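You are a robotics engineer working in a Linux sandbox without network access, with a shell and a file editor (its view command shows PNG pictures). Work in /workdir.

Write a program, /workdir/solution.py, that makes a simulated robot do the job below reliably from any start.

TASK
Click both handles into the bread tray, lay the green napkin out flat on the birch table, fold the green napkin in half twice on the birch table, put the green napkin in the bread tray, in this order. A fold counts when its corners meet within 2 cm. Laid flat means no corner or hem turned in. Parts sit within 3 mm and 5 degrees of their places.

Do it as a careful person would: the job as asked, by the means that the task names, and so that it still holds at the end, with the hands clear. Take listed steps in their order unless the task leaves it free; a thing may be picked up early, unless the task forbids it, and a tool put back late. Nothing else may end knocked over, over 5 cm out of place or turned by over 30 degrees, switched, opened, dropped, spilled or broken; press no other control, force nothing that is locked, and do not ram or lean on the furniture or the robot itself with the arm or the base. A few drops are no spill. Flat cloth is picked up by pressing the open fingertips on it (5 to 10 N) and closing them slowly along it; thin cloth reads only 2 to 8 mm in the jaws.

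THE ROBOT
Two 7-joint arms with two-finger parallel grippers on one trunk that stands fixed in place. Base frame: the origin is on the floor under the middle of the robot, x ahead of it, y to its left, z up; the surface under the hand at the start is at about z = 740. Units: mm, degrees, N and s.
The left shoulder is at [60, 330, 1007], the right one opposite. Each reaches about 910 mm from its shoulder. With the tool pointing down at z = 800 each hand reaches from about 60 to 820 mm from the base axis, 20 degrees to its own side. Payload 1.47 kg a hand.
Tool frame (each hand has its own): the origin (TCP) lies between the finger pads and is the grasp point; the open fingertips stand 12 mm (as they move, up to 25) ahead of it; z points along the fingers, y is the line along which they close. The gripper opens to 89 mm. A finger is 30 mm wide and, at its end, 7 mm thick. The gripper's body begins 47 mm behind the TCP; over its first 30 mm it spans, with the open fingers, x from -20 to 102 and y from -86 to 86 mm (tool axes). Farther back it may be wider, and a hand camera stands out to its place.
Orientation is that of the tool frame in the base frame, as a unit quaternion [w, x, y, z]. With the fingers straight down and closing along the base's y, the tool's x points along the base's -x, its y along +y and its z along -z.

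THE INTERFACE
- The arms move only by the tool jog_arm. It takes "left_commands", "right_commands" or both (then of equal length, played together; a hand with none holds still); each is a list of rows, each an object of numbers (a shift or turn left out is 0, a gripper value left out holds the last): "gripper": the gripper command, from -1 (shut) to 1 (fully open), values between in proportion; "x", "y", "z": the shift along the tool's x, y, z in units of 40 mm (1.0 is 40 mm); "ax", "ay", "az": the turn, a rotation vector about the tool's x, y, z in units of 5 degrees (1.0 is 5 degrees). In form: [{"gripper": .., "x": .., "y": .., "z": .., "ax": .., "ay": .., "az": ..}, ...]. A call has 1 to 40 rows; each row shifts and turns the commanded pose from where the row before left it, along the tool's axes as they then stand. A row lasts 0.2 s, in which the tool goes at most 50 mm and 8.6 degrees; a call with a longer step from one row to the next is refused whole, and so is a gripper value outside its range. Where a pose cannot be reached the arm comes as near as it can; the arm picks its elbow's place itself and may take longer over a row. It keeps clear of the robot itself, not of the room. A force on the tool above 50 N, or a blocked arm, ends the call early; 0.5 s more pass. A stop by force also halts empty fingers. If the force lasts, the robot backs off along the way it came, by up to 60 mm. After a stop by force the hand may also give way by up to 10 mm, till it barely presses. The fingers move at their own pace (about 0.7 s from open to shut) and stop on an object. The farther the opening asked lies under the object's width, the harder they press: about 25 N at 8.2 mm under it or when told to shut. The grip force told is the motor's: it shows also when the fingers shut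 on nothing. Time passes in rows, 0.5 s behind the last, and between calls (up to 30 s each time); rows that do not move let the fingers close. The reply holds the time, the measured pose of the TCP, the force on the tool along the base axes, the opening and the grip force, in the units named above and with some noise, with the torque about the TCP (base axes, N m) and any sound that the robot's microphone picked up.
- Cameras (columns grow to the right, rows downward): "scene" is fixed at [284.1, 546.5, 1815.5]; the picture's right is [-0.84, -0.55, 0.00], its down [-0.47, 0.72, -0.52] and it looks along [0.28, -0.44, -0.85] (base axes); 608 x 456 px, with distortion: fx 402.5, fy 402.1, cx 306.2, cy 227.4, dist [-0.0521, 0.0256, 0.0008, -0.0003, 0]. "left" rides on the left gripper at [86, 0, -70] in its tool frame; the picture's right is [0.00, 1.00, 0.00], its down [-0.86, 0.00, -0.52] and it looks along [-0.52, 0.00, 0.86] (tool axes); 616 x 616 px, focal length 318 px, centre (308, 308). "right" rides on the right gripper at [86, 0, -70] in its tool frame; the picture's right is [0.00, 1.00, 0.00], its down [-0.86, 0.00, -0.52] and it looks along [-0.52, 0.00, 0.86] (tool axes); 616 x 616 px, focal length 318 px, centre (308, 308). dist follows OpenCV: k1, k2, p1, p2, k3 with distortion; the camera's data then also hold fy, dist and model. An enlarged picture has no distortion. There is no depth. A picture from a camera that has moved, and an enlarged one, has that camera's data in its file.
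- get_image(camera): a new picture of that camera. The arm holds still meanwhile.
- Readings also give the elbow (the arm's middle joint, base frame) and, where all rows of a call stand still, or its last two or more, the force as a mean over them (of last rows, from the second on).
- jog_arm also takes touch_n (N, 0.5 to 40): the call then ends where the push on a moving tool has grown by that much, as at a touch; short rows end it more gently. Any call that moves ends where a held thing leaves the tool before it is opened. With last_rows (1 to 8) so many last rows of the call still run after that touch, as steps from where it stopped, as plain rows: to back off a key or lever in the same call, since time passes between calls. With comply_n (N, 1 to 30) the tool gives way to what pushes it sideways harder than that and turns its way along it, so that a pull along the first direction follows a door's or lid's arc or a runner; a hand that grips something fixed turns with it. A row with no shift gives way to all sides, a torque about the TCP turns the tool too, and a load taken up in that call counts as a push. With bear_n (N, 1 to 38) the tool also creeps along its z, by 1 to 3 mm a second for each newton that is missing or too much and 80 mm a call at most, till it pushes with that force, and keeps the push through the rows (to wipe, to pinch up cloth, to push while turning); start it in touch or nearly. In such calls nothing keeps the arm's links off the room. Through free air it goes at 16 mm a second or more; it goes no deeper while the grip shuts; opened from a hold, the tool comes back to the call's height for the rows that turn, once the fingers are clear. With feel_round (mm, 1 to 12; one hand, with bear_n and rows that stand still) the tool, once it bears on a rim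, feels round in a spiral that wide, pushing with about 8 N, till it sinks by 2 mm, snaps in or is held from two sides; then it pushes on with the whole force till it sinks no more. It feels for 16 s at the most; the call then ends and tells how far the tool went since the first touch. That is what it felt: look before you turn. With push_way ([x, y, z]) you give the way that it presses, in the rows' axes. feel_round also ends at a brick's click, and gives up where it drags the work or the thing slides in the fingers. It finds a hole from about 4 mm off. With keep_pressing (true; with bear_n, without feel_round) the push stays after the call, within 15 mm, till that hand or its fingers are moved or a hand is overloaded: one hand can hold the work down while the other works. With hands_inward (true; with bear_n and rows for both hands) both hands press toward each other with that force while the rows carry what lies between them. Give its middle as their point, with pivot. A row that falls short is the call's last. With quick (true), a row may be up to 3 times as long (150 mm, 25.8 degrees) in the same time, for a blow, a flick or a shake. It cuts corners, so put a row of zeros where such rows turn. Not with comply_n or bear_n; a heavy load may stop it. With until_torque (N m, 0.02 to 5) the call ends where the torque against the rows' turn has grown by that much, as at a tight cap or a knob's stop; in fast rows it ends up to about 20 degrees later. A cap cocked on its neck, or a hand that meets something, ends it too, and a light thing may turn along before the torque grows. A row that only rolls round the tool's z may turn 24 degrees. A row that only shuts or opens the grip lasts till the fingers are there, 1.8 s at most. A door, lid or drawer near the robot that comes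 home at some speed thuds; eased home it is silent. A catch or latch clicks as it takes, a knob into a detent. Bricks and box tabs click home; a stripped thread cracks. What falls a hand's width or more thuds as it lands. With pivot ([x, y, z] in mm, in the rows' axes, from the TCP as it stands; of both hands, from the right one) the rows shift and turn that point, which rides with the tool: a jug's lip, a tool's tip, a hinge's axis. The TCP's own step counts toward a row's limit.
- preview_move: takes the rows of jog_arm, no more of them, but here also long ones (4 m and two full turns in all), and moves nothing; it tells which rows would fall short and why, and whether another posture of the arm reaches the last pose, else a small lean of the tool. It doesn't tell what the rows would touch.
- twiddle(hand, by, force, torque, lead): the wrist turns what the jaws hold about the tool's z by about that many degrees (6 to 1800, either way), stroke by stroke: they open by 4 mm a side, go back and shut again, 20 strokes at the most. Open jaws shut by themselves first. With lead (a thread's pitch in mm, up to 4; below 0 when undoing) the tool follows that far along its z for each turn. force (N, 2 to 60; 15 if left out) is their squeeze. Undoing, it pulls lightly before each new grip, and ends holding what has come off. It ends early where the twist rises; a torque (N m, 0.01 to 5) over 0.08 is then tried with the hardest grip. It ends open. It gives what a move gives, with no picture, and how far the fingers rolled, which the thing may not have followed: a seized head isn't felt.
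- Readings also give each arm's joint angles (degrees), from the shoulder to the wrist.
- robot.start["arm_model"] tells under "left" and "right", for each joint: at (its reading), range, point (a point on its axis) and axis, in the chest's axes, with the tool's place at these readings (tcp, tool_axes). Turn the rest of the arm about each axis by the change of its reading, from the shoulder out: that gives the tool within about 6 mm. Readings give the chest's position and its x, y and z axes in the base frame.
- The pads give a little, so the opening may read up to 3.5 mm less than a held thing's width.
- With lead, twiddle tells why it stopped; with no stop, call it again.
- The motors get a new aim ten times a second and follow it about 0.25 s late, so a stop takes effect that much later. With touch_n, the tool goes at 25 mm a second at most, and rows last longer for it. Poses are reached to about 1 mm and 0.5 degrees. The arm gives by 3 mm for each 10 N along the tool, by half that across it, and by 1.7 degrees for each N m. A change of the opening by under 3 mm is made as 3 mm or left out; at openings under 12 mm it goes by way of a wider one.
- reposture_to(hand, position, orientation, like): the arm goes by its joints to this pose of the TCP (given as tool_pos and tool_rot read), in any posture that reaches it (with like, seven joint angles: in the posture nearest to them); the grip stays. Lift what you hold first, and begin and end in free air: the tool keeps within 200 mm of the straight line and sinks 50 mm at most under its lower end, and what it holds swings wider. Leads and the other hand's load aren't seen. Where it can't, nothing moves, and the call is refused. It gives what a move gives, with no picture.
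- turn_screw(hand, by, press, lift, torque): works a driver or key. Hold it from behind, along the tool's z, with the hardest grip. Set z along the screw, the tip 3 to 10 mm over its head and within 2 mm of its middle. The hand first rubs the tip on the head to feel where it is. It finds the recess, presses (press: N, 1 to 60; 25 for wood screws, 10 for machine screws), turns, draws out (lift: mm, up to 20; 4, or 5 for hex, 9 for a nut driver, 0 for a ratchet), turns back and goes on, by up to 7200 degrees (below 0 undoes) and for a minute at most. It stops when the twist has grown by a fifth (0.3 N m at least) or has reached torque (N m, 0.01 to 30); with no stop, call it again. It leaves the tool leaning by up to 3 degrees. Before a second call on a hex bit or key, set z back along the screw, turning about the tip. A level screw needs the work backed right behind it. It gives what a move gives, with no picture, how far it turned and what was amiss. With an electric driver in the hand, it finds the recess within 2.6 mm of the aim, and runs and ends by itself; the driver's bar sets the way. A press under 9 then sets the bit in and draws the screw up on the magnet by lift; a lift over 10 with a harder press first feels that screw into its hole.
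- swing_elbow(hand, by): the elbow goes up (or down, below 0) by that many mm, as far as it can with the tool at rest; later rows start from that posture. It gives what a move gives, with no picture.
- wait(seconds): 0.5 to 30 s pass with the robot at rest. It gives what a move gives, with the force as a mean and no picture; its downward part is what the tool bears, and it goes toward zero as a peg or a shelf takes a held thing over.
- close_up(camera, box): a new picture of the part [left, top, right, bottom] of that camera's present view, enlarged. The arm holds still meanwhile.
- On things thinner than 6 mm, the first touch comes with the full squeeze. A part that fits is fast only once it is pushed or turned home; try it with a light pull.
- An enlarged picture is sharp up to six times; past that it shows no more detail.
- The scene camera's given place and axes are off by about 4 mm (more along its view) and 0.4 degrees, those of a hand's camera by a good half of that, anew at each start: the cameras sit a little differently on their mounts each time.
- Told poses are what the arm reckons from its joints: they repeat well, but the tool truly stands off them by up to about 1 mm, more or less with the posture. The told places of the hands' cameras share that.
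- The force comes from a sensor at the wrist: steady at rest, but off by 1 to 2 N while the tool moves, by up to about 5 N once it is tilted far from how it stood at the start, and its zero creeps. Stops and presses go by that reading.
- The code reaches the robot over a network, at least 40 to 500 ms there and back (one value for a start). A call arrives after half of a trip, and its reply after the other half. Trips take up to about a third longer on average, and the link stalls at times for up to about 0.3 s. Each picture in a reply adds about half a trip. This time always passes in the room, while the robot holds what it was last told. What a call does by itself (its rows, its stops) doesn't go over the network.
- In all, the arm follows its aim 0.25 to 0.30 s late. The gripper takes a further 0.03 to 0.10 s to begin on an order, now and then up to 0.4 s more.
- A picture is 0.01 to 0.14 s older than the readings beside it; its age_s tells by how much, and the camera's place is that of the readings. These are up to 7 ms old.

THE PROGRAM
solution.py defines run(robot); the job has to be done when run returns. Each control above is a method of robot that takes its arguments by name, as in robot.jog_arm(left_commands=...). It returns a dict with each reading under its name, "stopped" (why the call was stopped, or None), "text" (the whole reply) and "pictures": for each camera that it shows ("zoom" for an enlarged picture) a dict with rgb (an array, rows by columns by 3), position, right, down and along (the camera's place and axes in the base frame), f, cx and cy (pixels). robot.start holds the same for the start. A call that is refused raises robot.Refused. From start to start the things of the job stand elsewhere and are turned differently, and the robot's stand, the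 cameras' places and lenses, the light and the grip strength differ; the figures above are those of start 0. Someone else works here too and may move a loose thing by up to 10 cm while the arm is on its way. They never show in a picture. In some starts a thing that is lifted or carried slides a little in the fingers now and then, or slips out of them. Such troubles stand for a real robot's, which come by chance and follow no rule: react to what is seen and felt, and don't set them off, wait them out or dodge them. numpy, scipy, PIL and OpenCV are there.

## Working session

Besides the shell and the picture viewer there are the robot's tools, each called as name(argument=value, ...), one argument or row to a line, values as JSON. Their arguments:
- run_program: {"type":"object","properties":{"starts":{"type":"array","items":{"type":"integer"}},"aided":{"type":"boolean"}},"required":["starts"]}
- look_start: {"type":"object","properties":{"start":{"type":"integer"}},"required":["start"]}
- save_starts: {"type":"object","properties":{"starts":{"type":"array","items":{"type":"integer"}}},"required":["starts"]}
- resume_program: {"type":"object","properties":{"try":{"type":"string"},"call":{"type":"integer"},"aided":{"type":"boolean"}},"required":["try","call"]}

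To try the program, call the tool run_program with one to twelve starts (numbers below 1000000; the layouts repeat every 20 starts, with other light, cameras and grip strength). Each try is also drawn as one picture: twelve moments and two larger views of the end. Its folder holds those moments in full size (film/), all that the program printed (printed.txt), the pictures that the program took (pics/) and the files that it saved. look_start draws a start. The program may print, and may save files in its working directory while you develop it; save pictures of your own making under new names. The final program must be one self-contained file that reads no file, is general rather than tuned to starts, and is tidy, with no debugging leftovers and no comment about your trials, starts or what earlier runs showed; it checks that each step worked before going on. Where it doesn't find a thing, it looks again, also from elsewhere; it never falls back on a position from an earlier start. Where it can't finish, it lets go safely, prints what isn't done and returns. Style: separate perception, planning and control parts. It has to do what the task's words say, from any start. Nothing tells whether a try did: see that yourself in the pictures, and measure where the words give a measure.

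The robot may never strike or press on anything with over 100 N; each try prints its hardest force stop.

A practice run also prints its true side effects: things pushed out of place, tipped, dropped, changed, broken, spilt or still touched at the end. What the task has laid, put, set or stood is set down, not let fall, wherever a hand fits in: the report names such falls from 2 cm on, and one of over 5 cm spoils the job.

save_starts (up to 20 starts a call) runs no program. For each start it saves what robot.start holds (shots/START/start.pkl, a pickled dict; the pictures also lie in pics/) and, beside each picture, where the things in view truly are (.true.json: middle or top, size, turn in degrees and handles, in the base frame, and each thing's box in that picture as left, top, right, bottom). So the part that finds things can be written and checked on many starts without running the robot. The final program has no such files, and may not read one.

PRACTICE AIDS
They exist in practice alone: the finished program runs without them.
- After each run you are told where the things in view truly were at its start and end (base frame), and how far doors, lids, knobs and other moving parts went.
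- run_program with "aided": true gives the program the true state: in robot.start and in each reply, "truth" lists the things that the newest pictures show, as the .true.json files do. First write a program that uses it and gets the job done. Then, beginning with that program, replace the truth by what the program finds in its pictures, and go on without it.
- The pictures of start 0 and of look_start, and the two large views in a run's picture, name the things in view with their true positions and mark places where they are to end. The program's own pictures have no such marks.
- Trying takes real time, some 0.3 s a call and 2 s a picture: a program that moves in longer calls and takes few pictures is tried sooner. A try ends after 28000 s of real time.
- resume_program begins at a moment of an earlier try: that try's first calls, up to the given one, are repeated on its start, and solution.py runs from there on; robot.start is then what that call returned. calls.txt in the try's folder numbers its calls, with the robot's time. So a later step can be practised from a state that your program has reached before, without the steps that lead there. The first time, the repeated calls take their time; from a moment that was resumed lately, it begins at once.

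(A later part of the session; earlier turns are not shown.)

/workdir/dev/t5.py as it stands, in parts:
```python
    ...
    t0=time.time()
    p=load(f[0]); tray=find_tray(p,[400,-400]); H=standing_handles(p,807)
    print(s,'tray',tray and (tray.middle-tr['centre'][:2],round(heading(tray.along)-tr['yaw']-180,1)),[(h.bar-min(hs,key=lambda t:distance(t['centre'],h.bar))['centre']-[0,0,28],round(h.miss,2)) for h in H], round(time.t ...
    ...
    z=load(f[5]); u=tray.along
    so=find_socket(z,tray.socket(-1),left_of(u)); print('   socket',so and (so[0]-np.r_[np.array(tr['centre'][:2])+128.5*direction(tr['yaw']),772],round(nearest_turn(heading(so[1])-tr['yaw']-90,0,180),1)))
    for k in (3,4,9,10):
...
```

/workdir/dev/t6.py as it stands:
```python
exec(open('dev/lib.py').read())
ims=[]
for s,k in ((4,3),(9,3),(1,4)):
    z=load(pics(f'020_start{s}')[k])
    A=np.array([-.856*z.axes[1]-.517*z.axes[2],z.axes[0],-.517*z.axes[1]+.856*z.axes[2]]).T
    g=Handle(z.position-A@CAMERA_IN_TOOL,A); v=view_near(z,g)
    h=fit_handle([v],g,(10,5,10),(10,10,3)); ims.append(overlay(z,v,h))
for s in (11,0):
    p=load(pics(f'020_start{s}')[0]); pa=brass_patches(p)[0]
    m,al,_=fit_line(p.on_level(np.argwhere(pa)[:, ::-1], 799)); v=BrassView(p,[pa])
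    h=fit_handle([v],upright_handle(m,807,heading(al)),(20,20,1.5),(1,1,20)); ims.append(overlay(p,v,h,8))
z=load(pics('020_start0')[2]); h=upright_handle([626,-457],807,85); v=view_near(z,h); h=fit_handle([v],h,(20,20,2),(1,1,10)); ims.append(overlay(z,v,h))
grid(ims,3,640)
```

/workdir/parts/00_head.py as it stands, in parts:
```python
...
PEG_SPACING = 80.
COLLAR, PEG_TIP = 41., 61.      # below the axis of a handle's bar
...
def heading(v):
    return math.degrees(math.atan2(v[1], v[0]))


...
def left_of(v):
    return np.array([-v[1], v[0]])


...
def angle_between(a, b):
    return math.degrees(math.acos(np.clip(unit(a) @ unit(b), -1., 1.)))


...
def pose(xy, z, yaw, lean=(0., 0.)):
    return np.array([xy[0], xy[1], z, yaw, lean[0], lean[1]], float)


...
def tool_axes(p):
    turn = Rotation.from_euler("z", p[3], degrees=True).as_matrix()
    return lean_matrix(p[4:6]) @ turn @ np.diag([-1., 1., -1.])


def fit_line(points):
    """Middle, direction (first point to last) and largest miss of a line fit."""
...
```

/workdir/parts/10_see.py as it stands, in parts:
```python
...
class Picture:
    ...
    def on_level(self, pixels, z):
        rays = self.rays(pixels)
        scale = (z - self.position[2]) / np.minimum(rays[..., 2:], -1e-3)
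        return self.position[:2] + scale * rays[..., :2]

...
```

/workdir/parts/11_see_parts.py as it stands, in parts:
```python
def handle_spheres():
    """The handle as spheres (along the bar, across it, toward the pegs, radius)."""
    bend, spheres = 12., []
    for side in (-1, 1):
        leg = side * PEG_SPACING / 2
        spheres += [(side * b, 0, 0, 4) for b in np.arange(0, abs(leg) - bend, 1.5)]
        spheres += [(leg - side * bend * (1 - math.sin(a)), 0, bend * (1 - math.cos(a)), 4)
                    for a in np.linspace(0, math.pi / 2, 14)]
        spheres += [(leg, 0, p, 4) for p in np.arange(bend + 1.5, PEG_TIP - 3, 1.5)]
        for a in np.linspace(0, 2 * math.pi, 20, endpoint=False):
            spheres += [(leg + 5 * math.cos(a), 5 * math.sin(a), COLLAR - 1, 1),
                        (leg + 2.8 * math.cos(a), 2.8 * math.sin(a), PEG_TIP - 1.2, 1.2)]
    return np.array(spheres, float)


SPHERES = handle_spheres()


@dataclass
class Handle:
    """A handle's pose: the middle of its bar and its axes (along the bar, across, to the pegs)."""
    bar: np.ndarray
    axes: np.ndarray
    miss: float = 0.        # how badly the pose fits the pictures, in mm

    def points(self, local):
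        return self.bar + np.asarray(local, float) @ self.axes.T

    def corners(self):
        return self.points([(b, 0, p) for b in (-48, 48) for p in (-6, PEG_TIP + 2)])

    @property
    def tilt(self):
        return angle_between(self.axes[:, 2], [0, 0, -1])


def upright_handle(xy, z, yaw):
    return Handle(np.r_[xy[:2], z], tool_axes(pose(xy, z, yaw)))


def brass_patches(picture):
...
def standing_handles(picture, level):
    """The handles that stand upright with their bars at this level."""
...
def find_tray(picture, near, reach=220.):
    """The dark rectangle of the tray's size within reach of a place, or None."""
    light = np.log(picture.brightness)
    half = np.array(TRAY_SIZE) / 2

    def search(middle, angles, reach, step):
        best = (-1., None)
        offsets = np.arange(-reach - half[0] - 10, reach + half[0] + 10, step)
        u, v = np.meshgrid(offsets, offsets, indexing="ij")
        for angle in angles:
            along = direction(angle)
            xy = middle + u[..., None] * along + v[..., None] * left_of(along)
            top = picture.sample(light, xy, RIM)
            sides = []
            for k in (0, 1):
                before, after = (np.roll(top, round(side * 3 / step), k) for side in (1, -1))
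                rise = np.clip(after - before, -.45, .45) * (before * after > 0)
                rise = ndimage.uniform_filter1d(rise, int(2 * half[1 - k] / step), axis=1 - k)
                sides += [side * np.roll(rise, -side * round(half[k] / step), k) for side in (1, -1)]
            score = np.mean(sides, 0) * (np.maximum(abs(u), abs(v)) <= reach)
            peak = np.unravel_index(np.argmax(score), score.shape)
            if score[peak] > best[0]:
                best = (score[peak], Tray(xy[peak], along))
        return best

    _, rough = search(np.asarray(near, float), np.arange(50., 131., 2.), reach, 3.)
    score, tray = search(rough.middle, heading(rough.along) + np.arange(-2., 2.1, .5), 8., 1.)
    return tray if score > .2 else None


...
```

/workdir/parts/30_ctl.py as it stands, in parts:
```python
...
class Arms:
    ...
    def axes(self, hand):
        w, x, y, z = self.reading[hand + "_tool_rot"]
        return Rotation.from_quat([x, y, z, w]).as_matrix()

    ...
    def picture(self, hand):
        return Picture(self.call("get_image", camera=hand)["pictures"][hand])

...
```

View /workdir/tmp/m.png

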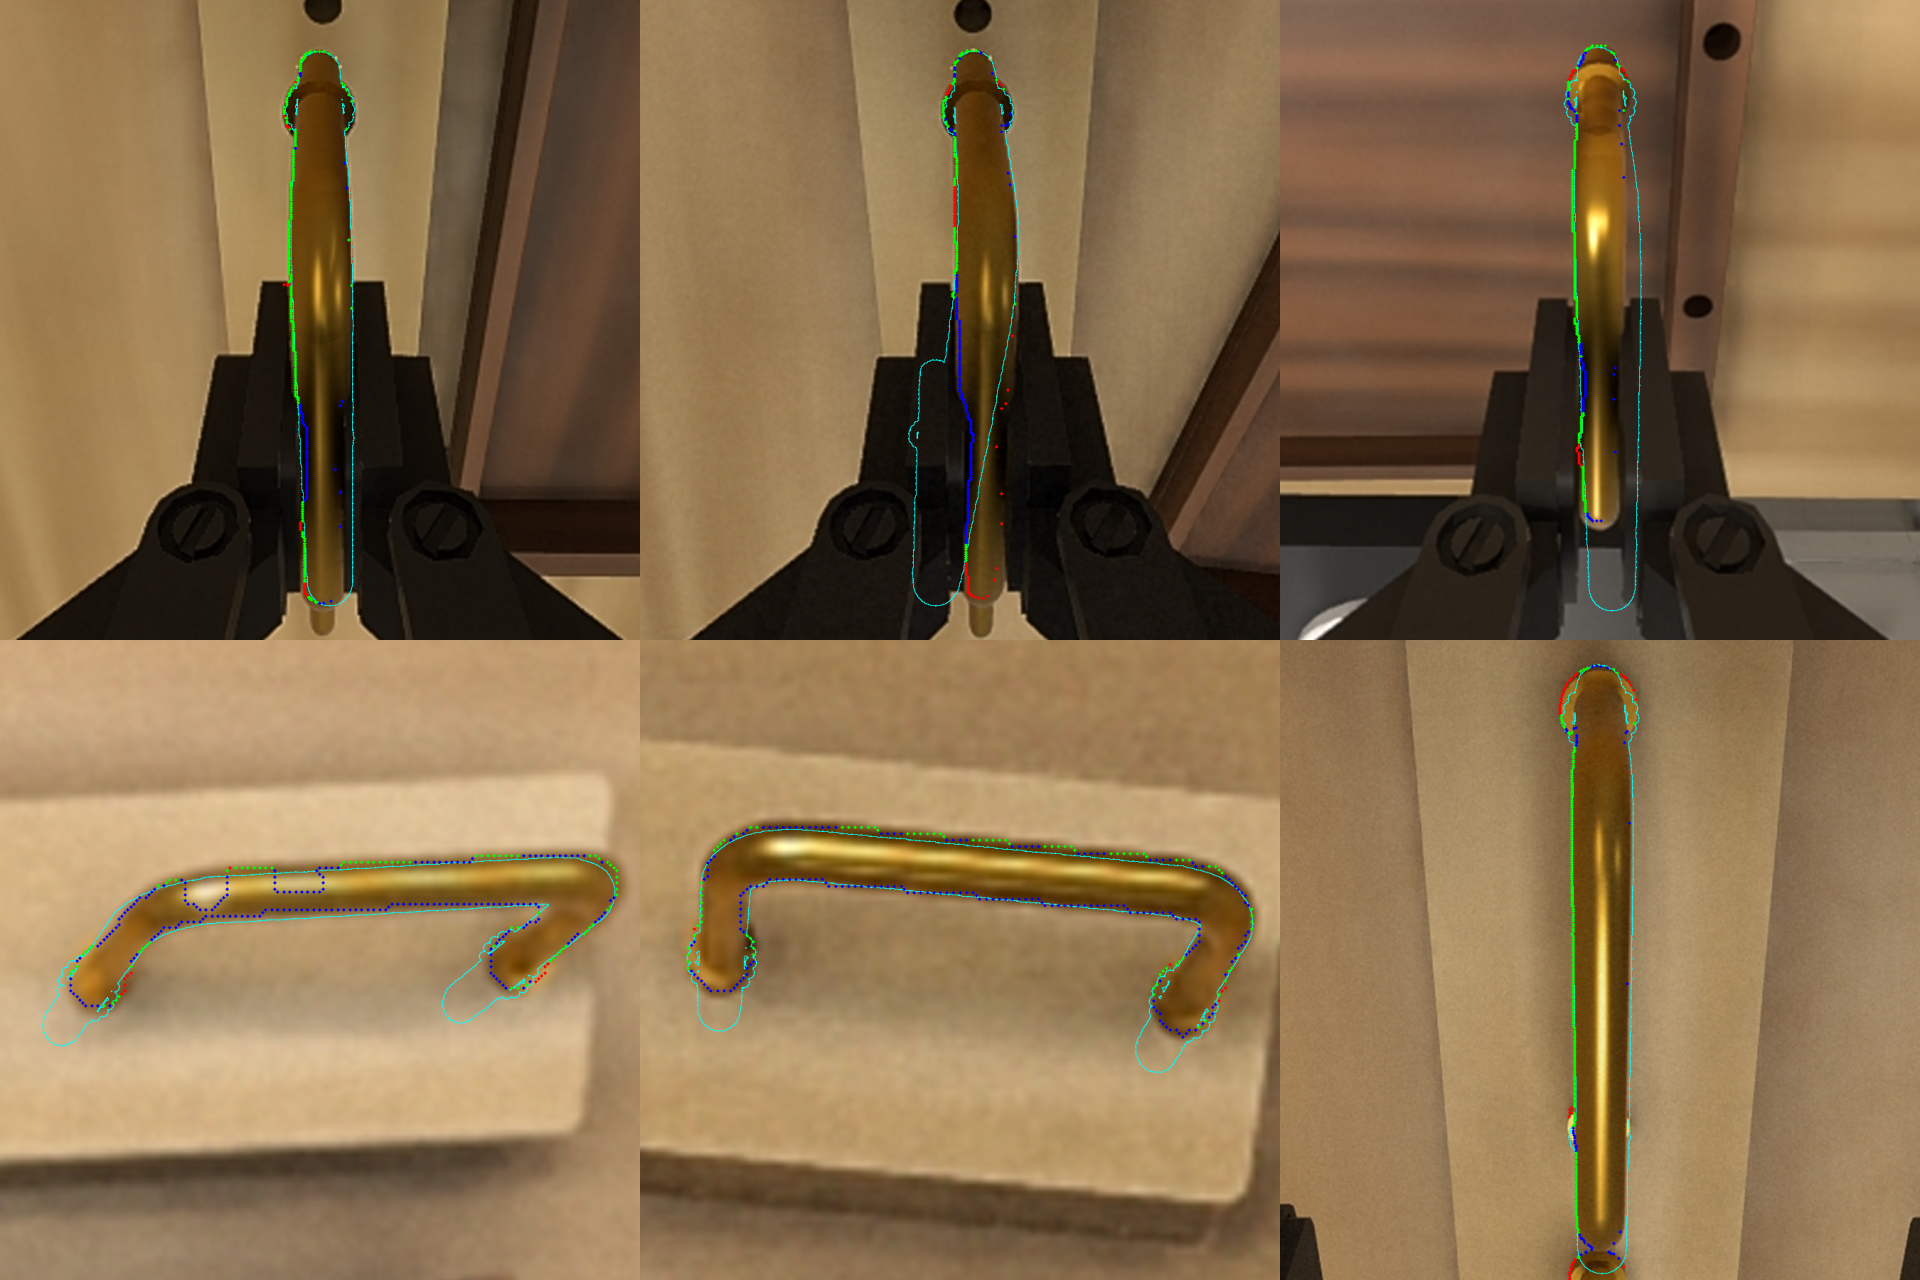

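```bash
cd /workdir && python3 - <<'E'
s=open('parts/11_see_parts.py').read()
a=s.index('def handle_spheres'); b=s.index('@dataclass\nclass Tray')
s='''def handle_spheres():
    """The handle as spheres (along the bar, across it, toward the pegs, radius)."""
    bend, spheres = 12., []
    for side in (-1, 1):
        leg = side * PEG_SPACING / 2
        spheres += [(side * b, 0, 0, 4) for b in np.arange(0, abs(leg) - bend, 1.5)]
        spheres += [(leg - side * bend * (1 - math.sin(a)), 0, bend * (1 - math.cos(a)), 4)
                    for a in np.linspace(0, math.pi / 2, 14)]
        spheres += [(leg, 0, p, 4) for p in np.arange(bend + 1.5, PEG_TIP - 3, 1.5)]
        for a in np.linspace(0, 2 * math.pi, 24, endpoint=False):
            spheres += [(leg + radius * math.cos(a), radius * math.sin(a), p, 1.3)
                        for radius, p in ((4.9, COLLAR - 1.3), (2.7, PEG_TIP - 1.3))]
    return np.array(spheres, float)


WHOLE_HANDLE = handle_spheres()
SEATED_HANDLE = WHOLE_HANDLE[WHOLE_HANDLE[:, 2] + WHOLE_HANDLE[:, 3] < COLLAR + .1]


@dataclass
class Handle:
    """A handle's pose: the middle of its bar and its axes (along the bar, across, to the pegs)."""
    bar: np.ndarray
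    axes: np.ndarray
    shape: np.ndarray       # the spheres that can be seen
    miss: float = 0.        # how badly the pose fits the pictures, in mm

    def points(self, local):
        return self.bar + np.asarray(local, float) @ self.axes.T

    def corners(self):
        return self.points([(b, 0, p) for b in (-48, 48) for p in (-6, PEG_TIP + 2)])

    @property
    def tilt(self):
        return angle_between(self.axes[:, 2], [0, 0, -1])


def seated_handle(xy, level, yaw):
    """A handle that stands on its collars on a level."""
    return Handle(np.r_[xy[:2], level + COLLAR], tool_axes(pose(xy, level, yaw)), SEATED_HANDLE)


def brass_patches(picture):
    """Masks of the brass things, the largest first."""
    soft = cv2.GaussianBlur(picture.rgb.astype(np.float32), (0, 0), .7) + 7.
    gold = np.log(np.sqrt(soft[..., 0] * soft[..., 1]) / soft[..., 2])
    gold -= np.median(gold[picture.wood]) if picture.wood.sum() > 2000 else .45
    glint = (soft[..., 1] > 235) & (ndimage.maximum_filter(gold, 5) > .5)
    glint &= soft[..., 1] > ndimage.median_filter(soft[::4, ::4, 1], 9).repeat(4, 0).repeat(4, 1) + 25
    labels, count = ndimage.label(ndimage.binary_closing((gold > .27) | glint, np.ones((3, 3))))
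    seeds = ndimage.sum(gold > .6, labels, range(1, count + 1))
    return [ndimage.binary_fill_holes(labels == k + 1) for k in np.argsort(-seeds) if seeds[k] > 40]


class BrassView:
    """The rays that graze the brass in one picture, away from the dark fingers."""

    def __init__(self, picture, patches):
        self.picture = picture
        self.mask = np.any(patches, 0) if patches else np.zeros(picture.rgb.shape[:2], bool)
        darkest = ndimage.minimum_filter(picture.brightness, 5)
        lit = darkest > .2 * np.percentile(picture.brightness, 80)
        pixels = np.vstack([np.argwhere(np.diff(self.mask, axis=0) & lit[1:])[:, ::-1] + [0, .5],
                            np.argwhere(np.diff(self.mask, axis=1) & lit[:, 1:])[:, ::-1] + [.5, 0]])
        rays = picture.rays(np.random.default_rng(0).permutation(pixels)[:400])
        self.rays = rays / np.linalg.norm(rays, axis=1, keepdims=True)

    def clearance(self, handle):
        """How far each ray passes from the handle's surface."""
        centres = handle.points(handle.shape[:, :3]) - self.picture.position
        aside = np.sqrt(np.maximum((centres ** 2).sum(1) - (self.rays @ centres.T) ** 2, 0))
        return (aside - handle.shape[:, 3]).min(1)

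    def share_seen(self, handle):
        """The share of the handle that falls on brass."""
        uv = self.picture.pixels(handle.points(handle.shape[handle.shape[:, 3] == 4, :3]))
        return float(ndimage.map_coordinates(self.mask.astype(float), uv[:, ::-1].T, order=0).mean())


def view_near(picture, guess, reach=14.):
    """The view of those patches of brass that lie mostly within reach of a guess."""
    views = [BrassView(picture, [patch]) for patch in brass_patches(picture)]
    return BrassView(picture, [v.mask for v in views if len(v.rays) and np.median(v.clearance(guess)) < reach])


def fit_handle(views, guess, shift=(20., 20., 20.), turn=(20., 20., 20.), rounds=30):
    """The pose near the guess that fits the views; shift and turn say how sure the guess is."""
    spread = np.r_[shift, turn, .3]     # the last is how much too thin the brass looks

    def moved(x):
        turned = guess.axes @ Rotation.from_rotvec(x[3:6], degrees=True).as_matrix()
        return Handle(guess.bar + guess.axes @ x[:3], turned, guess.shape)

    def misses(x):
        return np.concatenate([view.clearance(moved(x)) for view in views]) + x[6]

    def residuals(x, scale):
        miss = misses(x)
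        return np.r_[np.sign(miss) * np.sqrt(np.log1p((miss / scale) ** 2)), 2 * x / spread]

    x = np.zeros(7)
    if sum(len(view.rays) for view in views) < 40:
        return Handle(guess.bar, guess.axes, guess.shape, math.inf)
    for scale in (6., 1.5, .5):
        x = least_squares(residuals, x, args=(scale,), x_scale=np.minimum(spread, 1.), max_nfev=rounds, xtol=1e-4).x
    handle = moved(x)
    unseen = 1 - np.mean([view.share_seen(handle) for view in views])
    handle.miss = float(np.mean(np.minimum(np.abs(misses(x)), 5.)) + 5 * unseen)
    return handle


def seated_handles(picture, level):
    """The handles that stand on their collars on this level."""
    found = []
    for patch in brass_patches(picture):
        middle, along, _ = fit_line(picture.on_level(np.argwhere(patch)[:, ::-1], level + COLLAR - 8))
        guess = seated_handle(middle, level, heading(along))
        handle = fit_handle([BrassView(picture, [patch])], guess, (20, 20, 1.5), (1, 1, 20))
        if handle.miss < 1.5:
            found.append(handle)
    return found


'''+s[b:]
s=s.replace('''                before, after = (np.roll(top, round(side * 3 / step), k) for side in (1, -1))
                rise = np.clip(after - before, -.45, .45) * (before * after > 0)
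                rise = ndimage.uniform_filter1d(rise, int(2 * half[1 - k] / step), axis=1 - k)
                sides += [side * np.roll(rise, -side * round(half[k] / step), k) for side in (1, -1)]
''','''                for side in (1, -1):
                    rim, near_out, far_out = (np.roll(top, -side * round((half[k] + out) / step), k)
                                              for out in (-4, 4, 18))
                    rise = np.clip(near_out - rim, 0, .45) - np.clip(far_out - near_out, 0, .3) * (far_out > 0)
                    sides.append(ndimage.uniform_filter1d(rise * (rim > 0), int(2 * half[1 - k] / step), axis=1 - k))
''').replace("half[0] - 10, reach + half[0] + 10","half[0] - 20, reach + half[0] + 20").replace("score > .2 else","score > .17 else")
open('parts/11_see_parts.py','w').write(s)
s=open('dev/t5.py').read()
s=s.replace("standing_handles(p,807)","seated_handles(p,766)").replace("CAMERA_IN_TOOL,A)","CAMERA_IN_TOOL,A,WHOLE_HANDLE)").replace("left_of(u))","left_of(u),22.)")
open('dev/t5.py','w').write(s)
s=open('dev/lib.py').read().replace("SPHERES","h.shape"); open('dev/lib.py','w').write(s)
s=open('dev/t6.py').read().replace("CAMERA_IN_TOOL,A)","CAMERA_IN_TOOL,A,WHOLE_HANDLE)").replace("upright_handle(m,807","seated_handle(m,766").replace("upright_handle([626,-457],807","seated_handle([626,-457],766"); open('dev/t6.py','w').write(s)
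E
python3 dev/t5.py; python3 dev/t6.py; grep held runs/020_start1/log.txt | cut -c1-220
```

```text
0 tray (array([ 2.2, -4.5]), 0.0) [(array([ 0.3, -2.1,  0.4]), 0.22), (array([ 0.1, -2.4, -0.2]), 0.23)] 0.6
   close [-2.7  4.8  8.3] 0.2 0.3 1.09 0.8
   socket (array([-1. , -2.6,  1.2]), 0.3)
   held 3 [-1.8  2.6 -0.2] [-0.2 -0.6 -0.3] tilt [0.1 1. ] 0.21
   held 4 [0. 0. 0.] [ 0.  0. -0.] tilt [ 0.1 -0.3] inf
   held 9 [-1.5  2.6 -0.4] [-0.6 -0.1 -0.2] tilt [-0.6 -0. ] 0.21
   held 10 [-1.6  2.2  0.4] [-0.5 -0.7  0.5] tilt [-0.6 -0.4] 0.24
1 tray (array([  1.8, -13.2]), 0.5) [(array([-0.5, -0.8, -1. ]), 0.26)] 0.6
   close [-1.6  1.4  7.4] -0.3 0.4 1.44 0.8
   socket (array([ 3. , -1.5,  0.7]), 0.8)
   held 3 [11.7  0.4 -9.6] [-0.4 -0.1  0.1] tilt [-0.5  0.2] 0.44
   held 4 [6.5 0.7 7.2] [-0.3 -1.  -0. ] tilt [-1.3 -0.6] 0.75
   held 9 [3.3 0.9 0.7] [-0.1 -0.2 -0.5] tilt [0.  0.3] 0.17
   held 10 [2.6 0.6 1.8] [-0.   0.4  0.2] tilt [0.1 0.2] 1.47
2 tray (array([ 4. , -3.2]), 0.0) [(array([-2. , -1.5, -2.5]), 0.27), (array([-2.2, -2.7, -2.4]), 0.29)] 0.6
   close [-0.4  3.1  5.8] 0.5 0.9 1.28 0.8
   socket (array([ 0.4, -0.8, -4.5]), 0.4)
   held 3 [-1.4  0.1  6. ] [ 0.4 -0.  -0. ] tilt [ 0.6 -0.1] 0.2
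   held 4 [-1.6  0.4  7.3] [ 0.4 -0.1 -0.5] tilt [-0.3  0.3] 0.81
   held 9 [-0.8  0.1  6.1] [ 1.3 -1.  -0.1] tilt [1.2 1. ] 0.18
   held 10 [-1.2  0.4  6.8] [ 1.4 -0.6 -0.3] tilt [-0.8  1.6] 0.22
3 tray (array([ 0.4, -1.8]), -0.5) [(array([-1.4, -1.6, -1. ]), 0.21), (array([-2.1, -1.7, -1.4]), 0.21)] 0.6
   close [-0.5  4.5  6.2] -0.9 0.4 1.26 0.8
   socket (array([-3.3, -1.2, -1.9]), -0.3)
   held 3 [-2.1 -0.3  1.7] [ 1.  -0.4  0.3] tilt [0.8 0.5] 0.23
   held 4 [-3.1 -0.4  2.8] [1.1 0.5 0.6] tilt [0.3 1.2] 0.51
   held 9 [-2.9 -0.2  2.9] [ 0.2 -0.4  0.4] tilt [0.2 0.5] 0.21
   held 10 [-3.3  0.4  3.2] [ 0.  -0.2 -0.7] tilt [-0.3 -0.3] 0.31
4 tray (array([-7.,  2.]), 0.5) [(array([-2.4,  3. , -1. ]), 0.24), (array([-2.3,  1. , -1.2]), 0.22)] 0.6
   close [1.9 5.6 6.7] 0.2 0.5 1.16 0.8
   socket (array([-0.8,  1.7, -3.9]), 0.5)
   held 3 [-3.8 -1.5  4.4] [ 0.9 -0.2  0.3] tilt [1.1 0.1] 0.2
   held 4 [-4.1 -1.4  4.5] [1.  0.4 0.4] tilt [0.4 1. ] 0.25
   held 9 [-4.6 -1.4  4.9] [-0.  -0.3  0.3] tilt [-0.1  0.3] 0.21
   held 10 [-4.7 -0.7  5.3] [ 0.1 -0.4 -0.5] tilt [0.1 0.1] 0.18
5 tray (array([2.1, 2. ]), 1.0) [(array([0.9, 3.3, 0.3]), 0.13), (array([ 0.6,  3.9, -0.1]), 0.24)] 0.6
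   close [ 2.  -1.8  3.9] 0.3 0.3 0.99 0.9
   socket (array([3.9, 2.3, 4.2]), 0.9)
   held 3 [ 0.7 -2.2 -2.7] [ 1.5 -0.2  0.4] tilt [1.8 0.1] 0.2
   held 4 [ 0.2 -2.4 -1.9] [1.5 0.2 0.8] tilt [-0.1  1.6] 0.36
   held 9 [ 0.7 -1.6 -3.3] [-0.1 -0.4 -0.4] tilt [-0.3  0.4] 0.24
   held 10 [ 0.3 -1.2 -3.5] [-0.2  0.2 -0.9] tilt [-0.1 -0.2] 0.39
6 tray (array([ 5.4, -2. ]), -0.5) [(array([ 2.5, -1. , -0.5]), 0.26), (array([ 3.1, -1. , -1.4]), 0.26)] 0.6
   close [0.4 2.2 7.9] 0.5 0.6 1.28 0.9
   socket (array([ 2.7, -0.3, -0.6]), 0.1)
   held 3 [-0.2 -0.8  0.5] [-0.4  0.2  0.4] tilt [-0.6 -0.2] 0.21
   held 4 [-0.5 -0.9  1.3] [-0.2  0.2  0.7] tilt [ 0.4 -0.4] 0.27
   held 9 [-0.5 -0.5  0.5] [-0.7 -0.1  0. ] tilt [-0.9 -0. ] 0.21
   held 10 [-0.9 -0.1  1.3] [-0.7 -0.1 -0.7] tilt [ 0.3 -0.9] 0.29
7 tray (array([  3. , -13.8]), 0.0) [(array([ 0. , -0.5, -1.7]), 0.25)] 0.7
   close [-0.5  1.7  1.1] 0.3 0.3 0.89 0.9
   socket None
   held 3 [ 5.2  3.2 14. ] [ 0.7  0.1 -0.4] tilt [0.7 0.1] 3.2
   held 4 [0. 0. 0.] [ 0. -0. -0.] tilt [0. 0.] inf
   held 9 [-3.   1.2 -0.3] [ 2.1 -0.4 -0.3] tilt [2.  0.9] 0.22
   held 10 [-3.2  1.7 -0. ] [ 2.1 -0.5 -0.9] tilt [-0.7  2.2] 0.31
8 tray (array([3., 0.]), 0.0) [(array([-0.3,  1.5, -1.4]), 0.25), (array([-0.1,  0.3, -1.6]), 0.27)] 0.6
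   close [ 0.4  0.3 -0.5] -0.2 0.2 0.95 0.9
   socket (array([-0.3,  0.6, -1.4]), -0.1)
   held 3 [-0.6 -0.6  2.2] [-0.5  0.2  0.2] tilt [-0.2 -0.6] 0.18
   held 4 [-0.7 -0.2  2.4] [-0.5  0.4 -0.4] tilt [ 0.  -0.5] 0.36
   held 9 [-1.1 -0.3  2.6] [-1.4  0.1 -0.3] tilt [-1.3 -0.6] 0.2
   held 10 [-1.3  0.1  2.6] [-1.2  0.2 -0.7] tilt [ 0.3 -0.9] 0.34
9 tray None [(array([-0.8,  0.2, -2.3]), 0.29), (array([-1.3, -1.2, -1.6]), 0.28)] 0.7
   close [-2.1  0.5  5. ] 0.5 0.6 1.14 1.0
held {'name': 'brass handle', 'centre': [565.0, -394.0, 821.0], 'size': [12.0, 92.0, 65.0], 'yaw': 179.0, 'tilt': 1, 'foot_top_z': [788.0, 854.0]} [ 5.64900000e+02 -3.94200000e+02  8.64700000e+02  8.85413461e+01
held {'name': 'brass handle', 'centre': [367.0, -423.0, 821.0], 'size': [12.0, 92.0, 65.0], 'yaw': -89.0, 'tilt': 1, 'foot_top_z': [788.0, 855.0]} [ 3.66200000e+02 -4.23300000e+02  8.65100000e+02  1.81260456e+02
    #17 t=43.3 jog_arm {'bear_n': 25} | r [366.5, -452.8, 796.2, 181.5, 0.6, 0.0] F[-1.1, -1.2, 12.6] g0.0/22 stopped in row 6 (right hand): the held thing left the tool; the commanded pose is now the measured one
held {'name': 'brass handle', 'centre': [568.0, -274.0, 838.0], 'size': [12.0, 92.0, 65.0], 'yaw': 179.0, 'tilt': 0, 'foot_top_z': [805.0, 870.0]} [ 5.67900000e+02 -2.73800000e+02  8.64600000e+02  8.90275349e+01
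held {'name': 'brass handle', 'centre': [363.0, -225.0, 837.0], 'size': [12.0, 92.0, 65.0], 'yaw': -88.0, 'tilt': 0, 'foot_top_z': [805.0, 870.0]} [ 3.60900000e+02 -2.26500000e+02  8.64100000e+02  1.82176978e+02Traceback (most recent call last):
  File "/workdir/dev/t5.py", line 14, in <module>
    z=load(f[5]); u=tray.along
                    ^^^^^^^^^^
AttributeError: 'NoneType' object has no attribute 'along'
```

View /workdir/tmp/m.png

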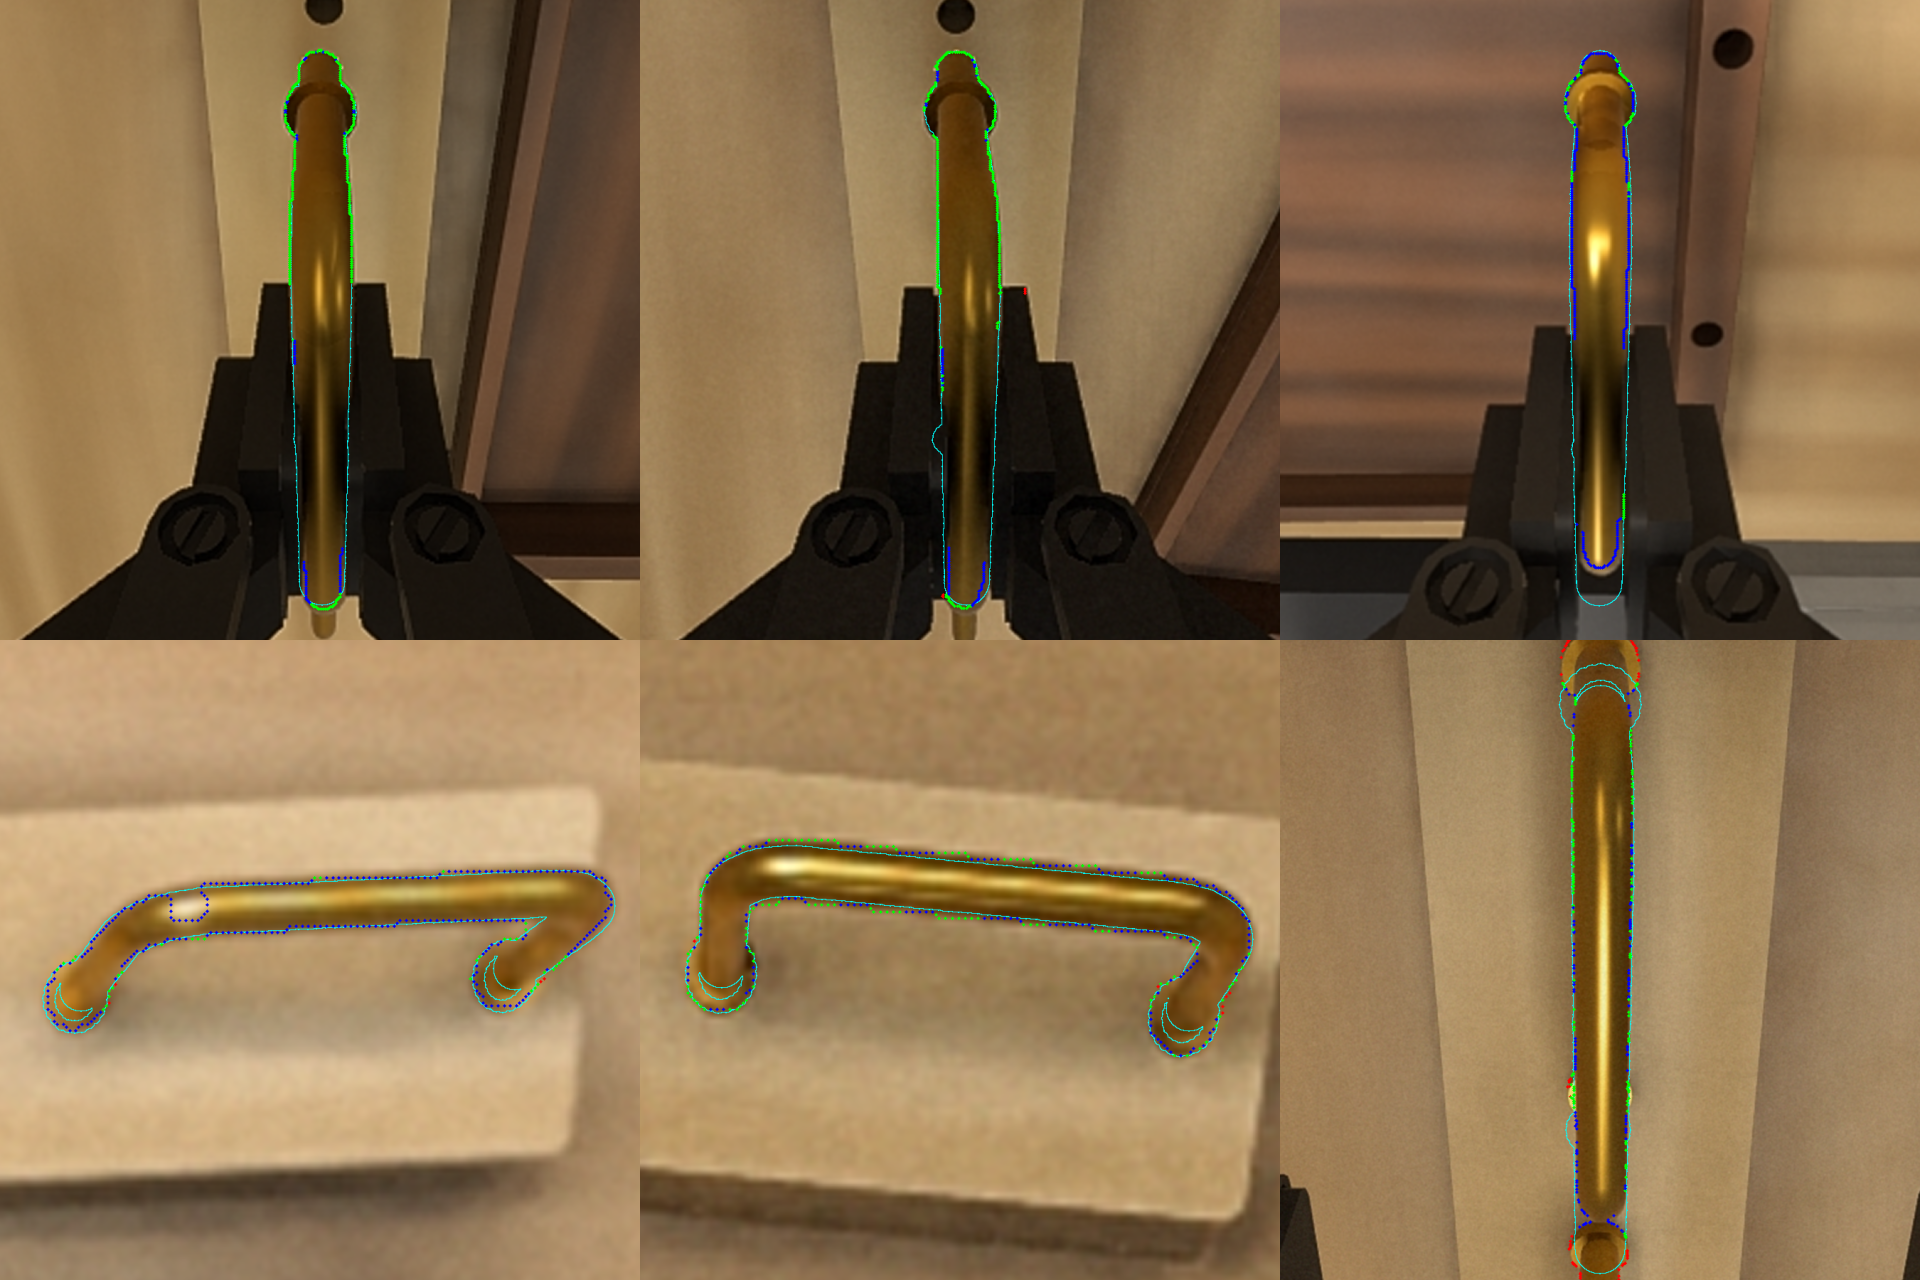

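```bash
cd /workdir && for s in 0 1 2 3 4 5 6 7 8 9 10 11; do echo "== $s"; grep -E "bear_n|touch_n': 4" runs/020_start$s/log.txt | cut -c1-200 | sed 's/stopped in row/STOP/;s/(right hand): the//' ; done
```

```text
== 0
    #15 t=22.5 jog_arm {'touch_n': 4} | r [406.5, -519.7, 815.0, 177.9, -0.1, 0.0] F[0.1, 0.2, 0.0] g0.0/20
    #16 t=24.8 jog_arm {'bear_n': 25} | r [407.7, -520.6, 795.9, 177.9, 0.1, -0.1] F[-4.2, 2.2, 14.2] g0.0/20
    #34 t=48.2 jog_arm {'touch_n': 4} | r [415.9, -263.4, 815.4, 178.1, 0.0, 0.1] F[-0.1, 0.2, -0.7] g7.4/25
    #35 t=50.6 jog_arm {'bear_n': 25} | r [419.1, -262.9, 797.0, 178.2, 0.5, -0.0] F[-2.0, 0.1, 11.7] g8.6/23
== 1
    #15 t=22.7 jog_arm {'touch_n': 4} | r [369.8, -454.9, 827.0, 181.0, 0.6, -0.2] F[-0.3, 0.0, -0.7] g7.1/28 STOP 8  force on the tool changed by as much as was asked; the 
    #16 t=41.5 jog_arm {'bear_n': 20, 'feel_round': 4} | r [370.4, -454.2, 811.2, 181.4, 1.5, -0.3] F[-0.7, -0.8, 7.9] g3.9/25 the right tool went since the first touch: [-0.1, 1.1, -14.2]
    #17 t=43.3 jog_arm {'bear_n': 25} | r [366.5, -452.8, 796.2, 181.5, 0.6, 0.0] F[-1.1, -1.2, 12.6] g0.0/22 STOP 6  held thing left the tool; the commanded pose is now the
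    #35 t=66.0 jog_arm {'touch_n': 4} | r [359.9, -196.4, 814.9, 181.9, 0.1, -0.2] F[-0.2, 0.0, -1.0] g7.6/28
    #36 t=68.4 jog_arm {'bear_n': 25} | r [362.3, -196.5, 797.0, 181.7, 0.5, 0.0] F[-2.6, -3.2, 12.6] g8.7/26 heard: snap
== 2
    #15 t=25.8 jog_arm {'touch_n': 4} | r [397.2, -516.4, 815.5, 174.8, -0.2, 0.0] F[-0.1, 0.1, -0.8] g7.8/23
    #16 t=28.3 jog_arm {'bear_n': 25} | r [399.8, -516.7, 797.6, 174.8, 0.2, -0.2] F[-2.3, 1.2, 12.6] g8.9/21 heard: snap
    #34 t=53.2 jog_arm {'touch_n': 4} | r [419.6, -260.5, 814.7, 175.3, -0.0, -0.3] F[-0.6, 0.6, -0.6] g7.8/23
    #35 t=55.7 jog_arm {'bear_n': 25} | r [423.0, -260.4, 796.7, 175.3, 0.7, -0.4] F[-3.0, -0.1, 12.3] g8.5/21
== 3
    #15 t=21.9 jog_arm {'touch_n': 4} | r [429.2, -603.5, 829.9, 184.1, 0.0, 0.0] F[-0.1, -0.3, 0.6] g7.1/28 STOP 5  force on the tool changed by as much as was asked; the c
    #16 t=38.5 jog_arm {'bear_n': 20, 'feel_round': 4} | r [429.3, -602.2, 796.9, 186.5, -0.2, 0.7] F[0.2, -0.3, 7.8] g7.1/28 the right tool went since the first touch: [0.4, 1.4, -32.8] stopped in ro
    #17 t=40.8 jog_arm {'bear_n': 25} | r [430.1, -603.5, 796.7, 186.5, -0.1, 0.5] F[-8.2, 5.1, 22.1] g7.8/29
    #35 t=61.4 jog_arm {'touch_n': 4} | r [410.1, -348.3, 815.0, 183.7, -0.1, -0.3] F[0.3, 0.0, -0.5] g7.8/28
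    #36 t=63.7 jog_arm {'bear_n': 25} | r [412.9, -348.0, 806.4, 183.6, 0.6, -0.4] F[-6.2, 1.0, 17.9] g7.1/28 heard: snap
== 4
    #15 t=23.8 jog_arm {'touch_n': 4} | r [385.2, -578.0, 814.3, 179.2, 0.0, -0.0] F[0.4, -0.1, -0.2] g7.5/28
    #16 t=26.3 jog_arm {'bear_n': 25} | r [386.3, -578.8, 809.2, 179.1, 0.6, -0.2] F[-5.4, 3.3, 19.0] g7.2/28 heard: snap
    #34 t=49.4 jog_arm {'touch_n': 4} | r [389.3, -322.0, 814.7, 179.0, 0.2, -0.0] F[0.0, 0.1, -0.6] g7.5/28
    #35 t=51.9 jog_arm {'bear_n': 25} | r [391.7, -321.3, 807.7, 178.9, 0.7, 0.1] F[-7.7, 0.0, 18.4] g7.2/28 heard: snap
== 5
    #15 t=20.3 jog_arm {'touch_n': 4} | r [376.3, -576.4, 814.4, 181.9, -0.1, -0.0] F[0.5, -0.5, -0.6] g7.7/28
    #16 t=22.5 jog_arm {'bear_n': 25} | r [378.4, -576.7, 806.0, 182.1, 0.6, -0.3] F[-4.0, 2.7, 17.0] g7.3/28 heard: snap
    #34 t=42.2 jog_arm {'touch_n': 4} | r [367.1, -319.6, 814.9, 181.9, -0.1, -0.1] F[0.0, -0.3, -0.4] g7.7/28
    #35 t=44.5 jog_arm {'bear_n': 25} | r [368.7, -319.3, 803.9, 181.8, 0.6, -0.1] F[-4.9, -0.8, 16.7] g7.7/27 heard: snap
== 6
    #15 t=24.8 jog_arm {'touch_n': 4} | r [372.0, -566.1, 814.8, 183.1, -0.2, -0.0] F[0.0, -0.4, -0.1] g7.8/28
    #16 t=27.2 jog_arm {'bear_n': 25} | r [374.4, -567.7, 805.3, 183.1, 0.2, -0.2] F[-4.6, 3.5, 17.8] g7.1/28 heard: snap
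    #34 t=50.1 jog_arm {'touch_n': 4} | r [358.4, -310.3, 815.2, 183.2, -0.2, -0.0] F[-0.1, 0.2, -0.5] g7.8/28
    #35 t=52.5 jog_arm {'bear_n': 25} | r [360.9, -310.4, 805.8, 183.2, 0.3, 0.2] F[-5.6, -0.9, 17.4] g7.1/28 heard: snap
== 7
    #15 t=21.2 jog_arm {'touch_n': 4} | r [373.0, -478.0, 814.6, 186.0, 0.0, 0.0] F[-0.1, 0.0, 0.1] g0.0/23
    #16 t=23.5 jog_arm {'bear_n': 25} | r [374.3, -478.6, 796.4, 185.8, 0.2, -0.1] F[-4.8, 1.3, 15.1] g0.0/22
    #34 t=44.8 jog_arm {'touch_n': 4} | r [345.8, -222.6, 815.6, 185.8, 0.1, 0.1] F[0.4, -0.8, -0.6] g7.1/27
    #35 t=47.0 jog_arm {'bear_n': 25} | r [348.6, -221.6, 799.9, 185.7, 0.6, 0.4] F[-3.0, -1.5, 13.8] g9.7/26 heard: snap
== 8
    #15 t=24.7 jog_arm {'touch_n': 4} | r [387.8, -553.8, 830.9, 179.0, 0.5, -0.1] F[-0.1, -0.2, -0.7] g7.2/28 STOP 4  force on the tool changed by as much as was asked; the
    #16 t=41.0 jog_arm {'bear_n': 20, 'feel_round': 4} | r [385.8, -551.6, 808.0, 178.1, 0.3, 0.3] F[-1.0, -0.4, 6.8] g7.2/28 the right tool went since the first touch: [-1.2, 2.8, -4.1] heard: snap s
    #17 t=43.6 jog_arm {'bear_n': 25} | r [388.7, -551.9, 796.8, 177.9, 0.8, 0.1] F[-4.8, 3.8, 15.6] g8.5/26
    #35 t=69.0 jog_arm {'touch_n': 4} | r [394.3, -295.4, 815.0, 178.1, -0.0, -0.2] F[-0.2, 0.2, -0.8] g7.5/28
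    #36 t=71.5 jog_arm {'bear_n': 25} | r [397.3, -294.7, 805.0, 177.9, 0.5, 0.1] F[-5.4, -0.5, 16.8] g7.2/28 heard: snap
== 9
    #15 t=22.4 jog_arm {'touch_n': 4} | r [342.6, -444.5, 815.0, 174.0, 0.1, 0.2] F[0.1, 0.0, -0.5] g7.6/28
    #16 t=24.8 jog_arm {'bear_n': 25} | r [345.2, -444.7, 804.5, 174.0, 0.6, 0.1] F[-4.9, 1.8, 16.9] g7.6/27 heard: snap
    #34 t=46.0 jog_arm {'touch_n': 4} | r [369.6, -189.5, 814.9, 174.3, 0.0, -0.0] F[0.6, 0.0, -0.6] g7.6/28
    #35 t=48.4 jog_arm {'bear_n': 25} | r [372.3, -188.7, 804.9, 174.2, 0.6, 0.3] F[-3.9, -2.8, 16.8] g7.3/27 heard: snap
== 10
    #15 t=22.3 jog_arm {'touch_n': 4} | r [433.1, -492.4, 814.9, 184.2, 0.2, 0.0] F[-0.1, -1.5, 0.3] g7.2/28
    #16 t=24.6 jog_arm {'bear_n': 25} | r [435.1, -493.6, 807.3, 184.2, 0.8, 0.0] F[-6.4, -0.0, 18.3] g7.2/28 heard: snap
    #34 t=46.2 jog_arm {'touch_n': 4} | r [414.9, -236.7, 826.8, 184.2, 0.1, -0.3] F[-0.2, -0.2, -0.9] g7.2/28 STOP 5  force on the tool changed by as much as was asked; the
    #35 t=61.4 jog_arm {'bear_n': 20, 'feel_round': 4} | r [414.4, -234.3, 807.7, 183.6, -0.0, 0.6] F[-1.0, -0.8, 6.9] g7.2/28 the right tool went since the first touch: [-1.3, 2.1, -3.2] heard: snap 
    #36 t=63.8 jog_arm {'bear_n': 25} | r [416.6, -234.1, 799.2, 183.6, 0.6, 0.7] F[-6.1, -3.8, 17.5] g9.1/25
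== 11
    #15 t=21.1 jog_arm {'touch_n': 4} | r [428.8, -601.4, 815.0, 186.1, 0.1, 0.3] F[-0.2, 0.0, -0.7] g7.2/25
    #16 t=23.4 jog_arm {'bear_n': 25} | r [430.4, -602.5, 805.2, 186.3, 0.8, -0.1] F[-5.6, 3.9, 16.8] g7.2/25 heard: snap
    #34 t=44.1 jog_arm {'touch_n': 4} | r [400.0, -347.1, 814.6, 186.7, -0.1, 0.1] F[-0.2, 0.0, -0.4] g7.2/25
    #35 t=46.4 jog_arm {'bear_n': 25} | r [401.7, -346.8, 805.0, 186.8, 0.6, -0.1] F[-6.0, 1.5, 16.9] g7.2/25 heard: snap
```

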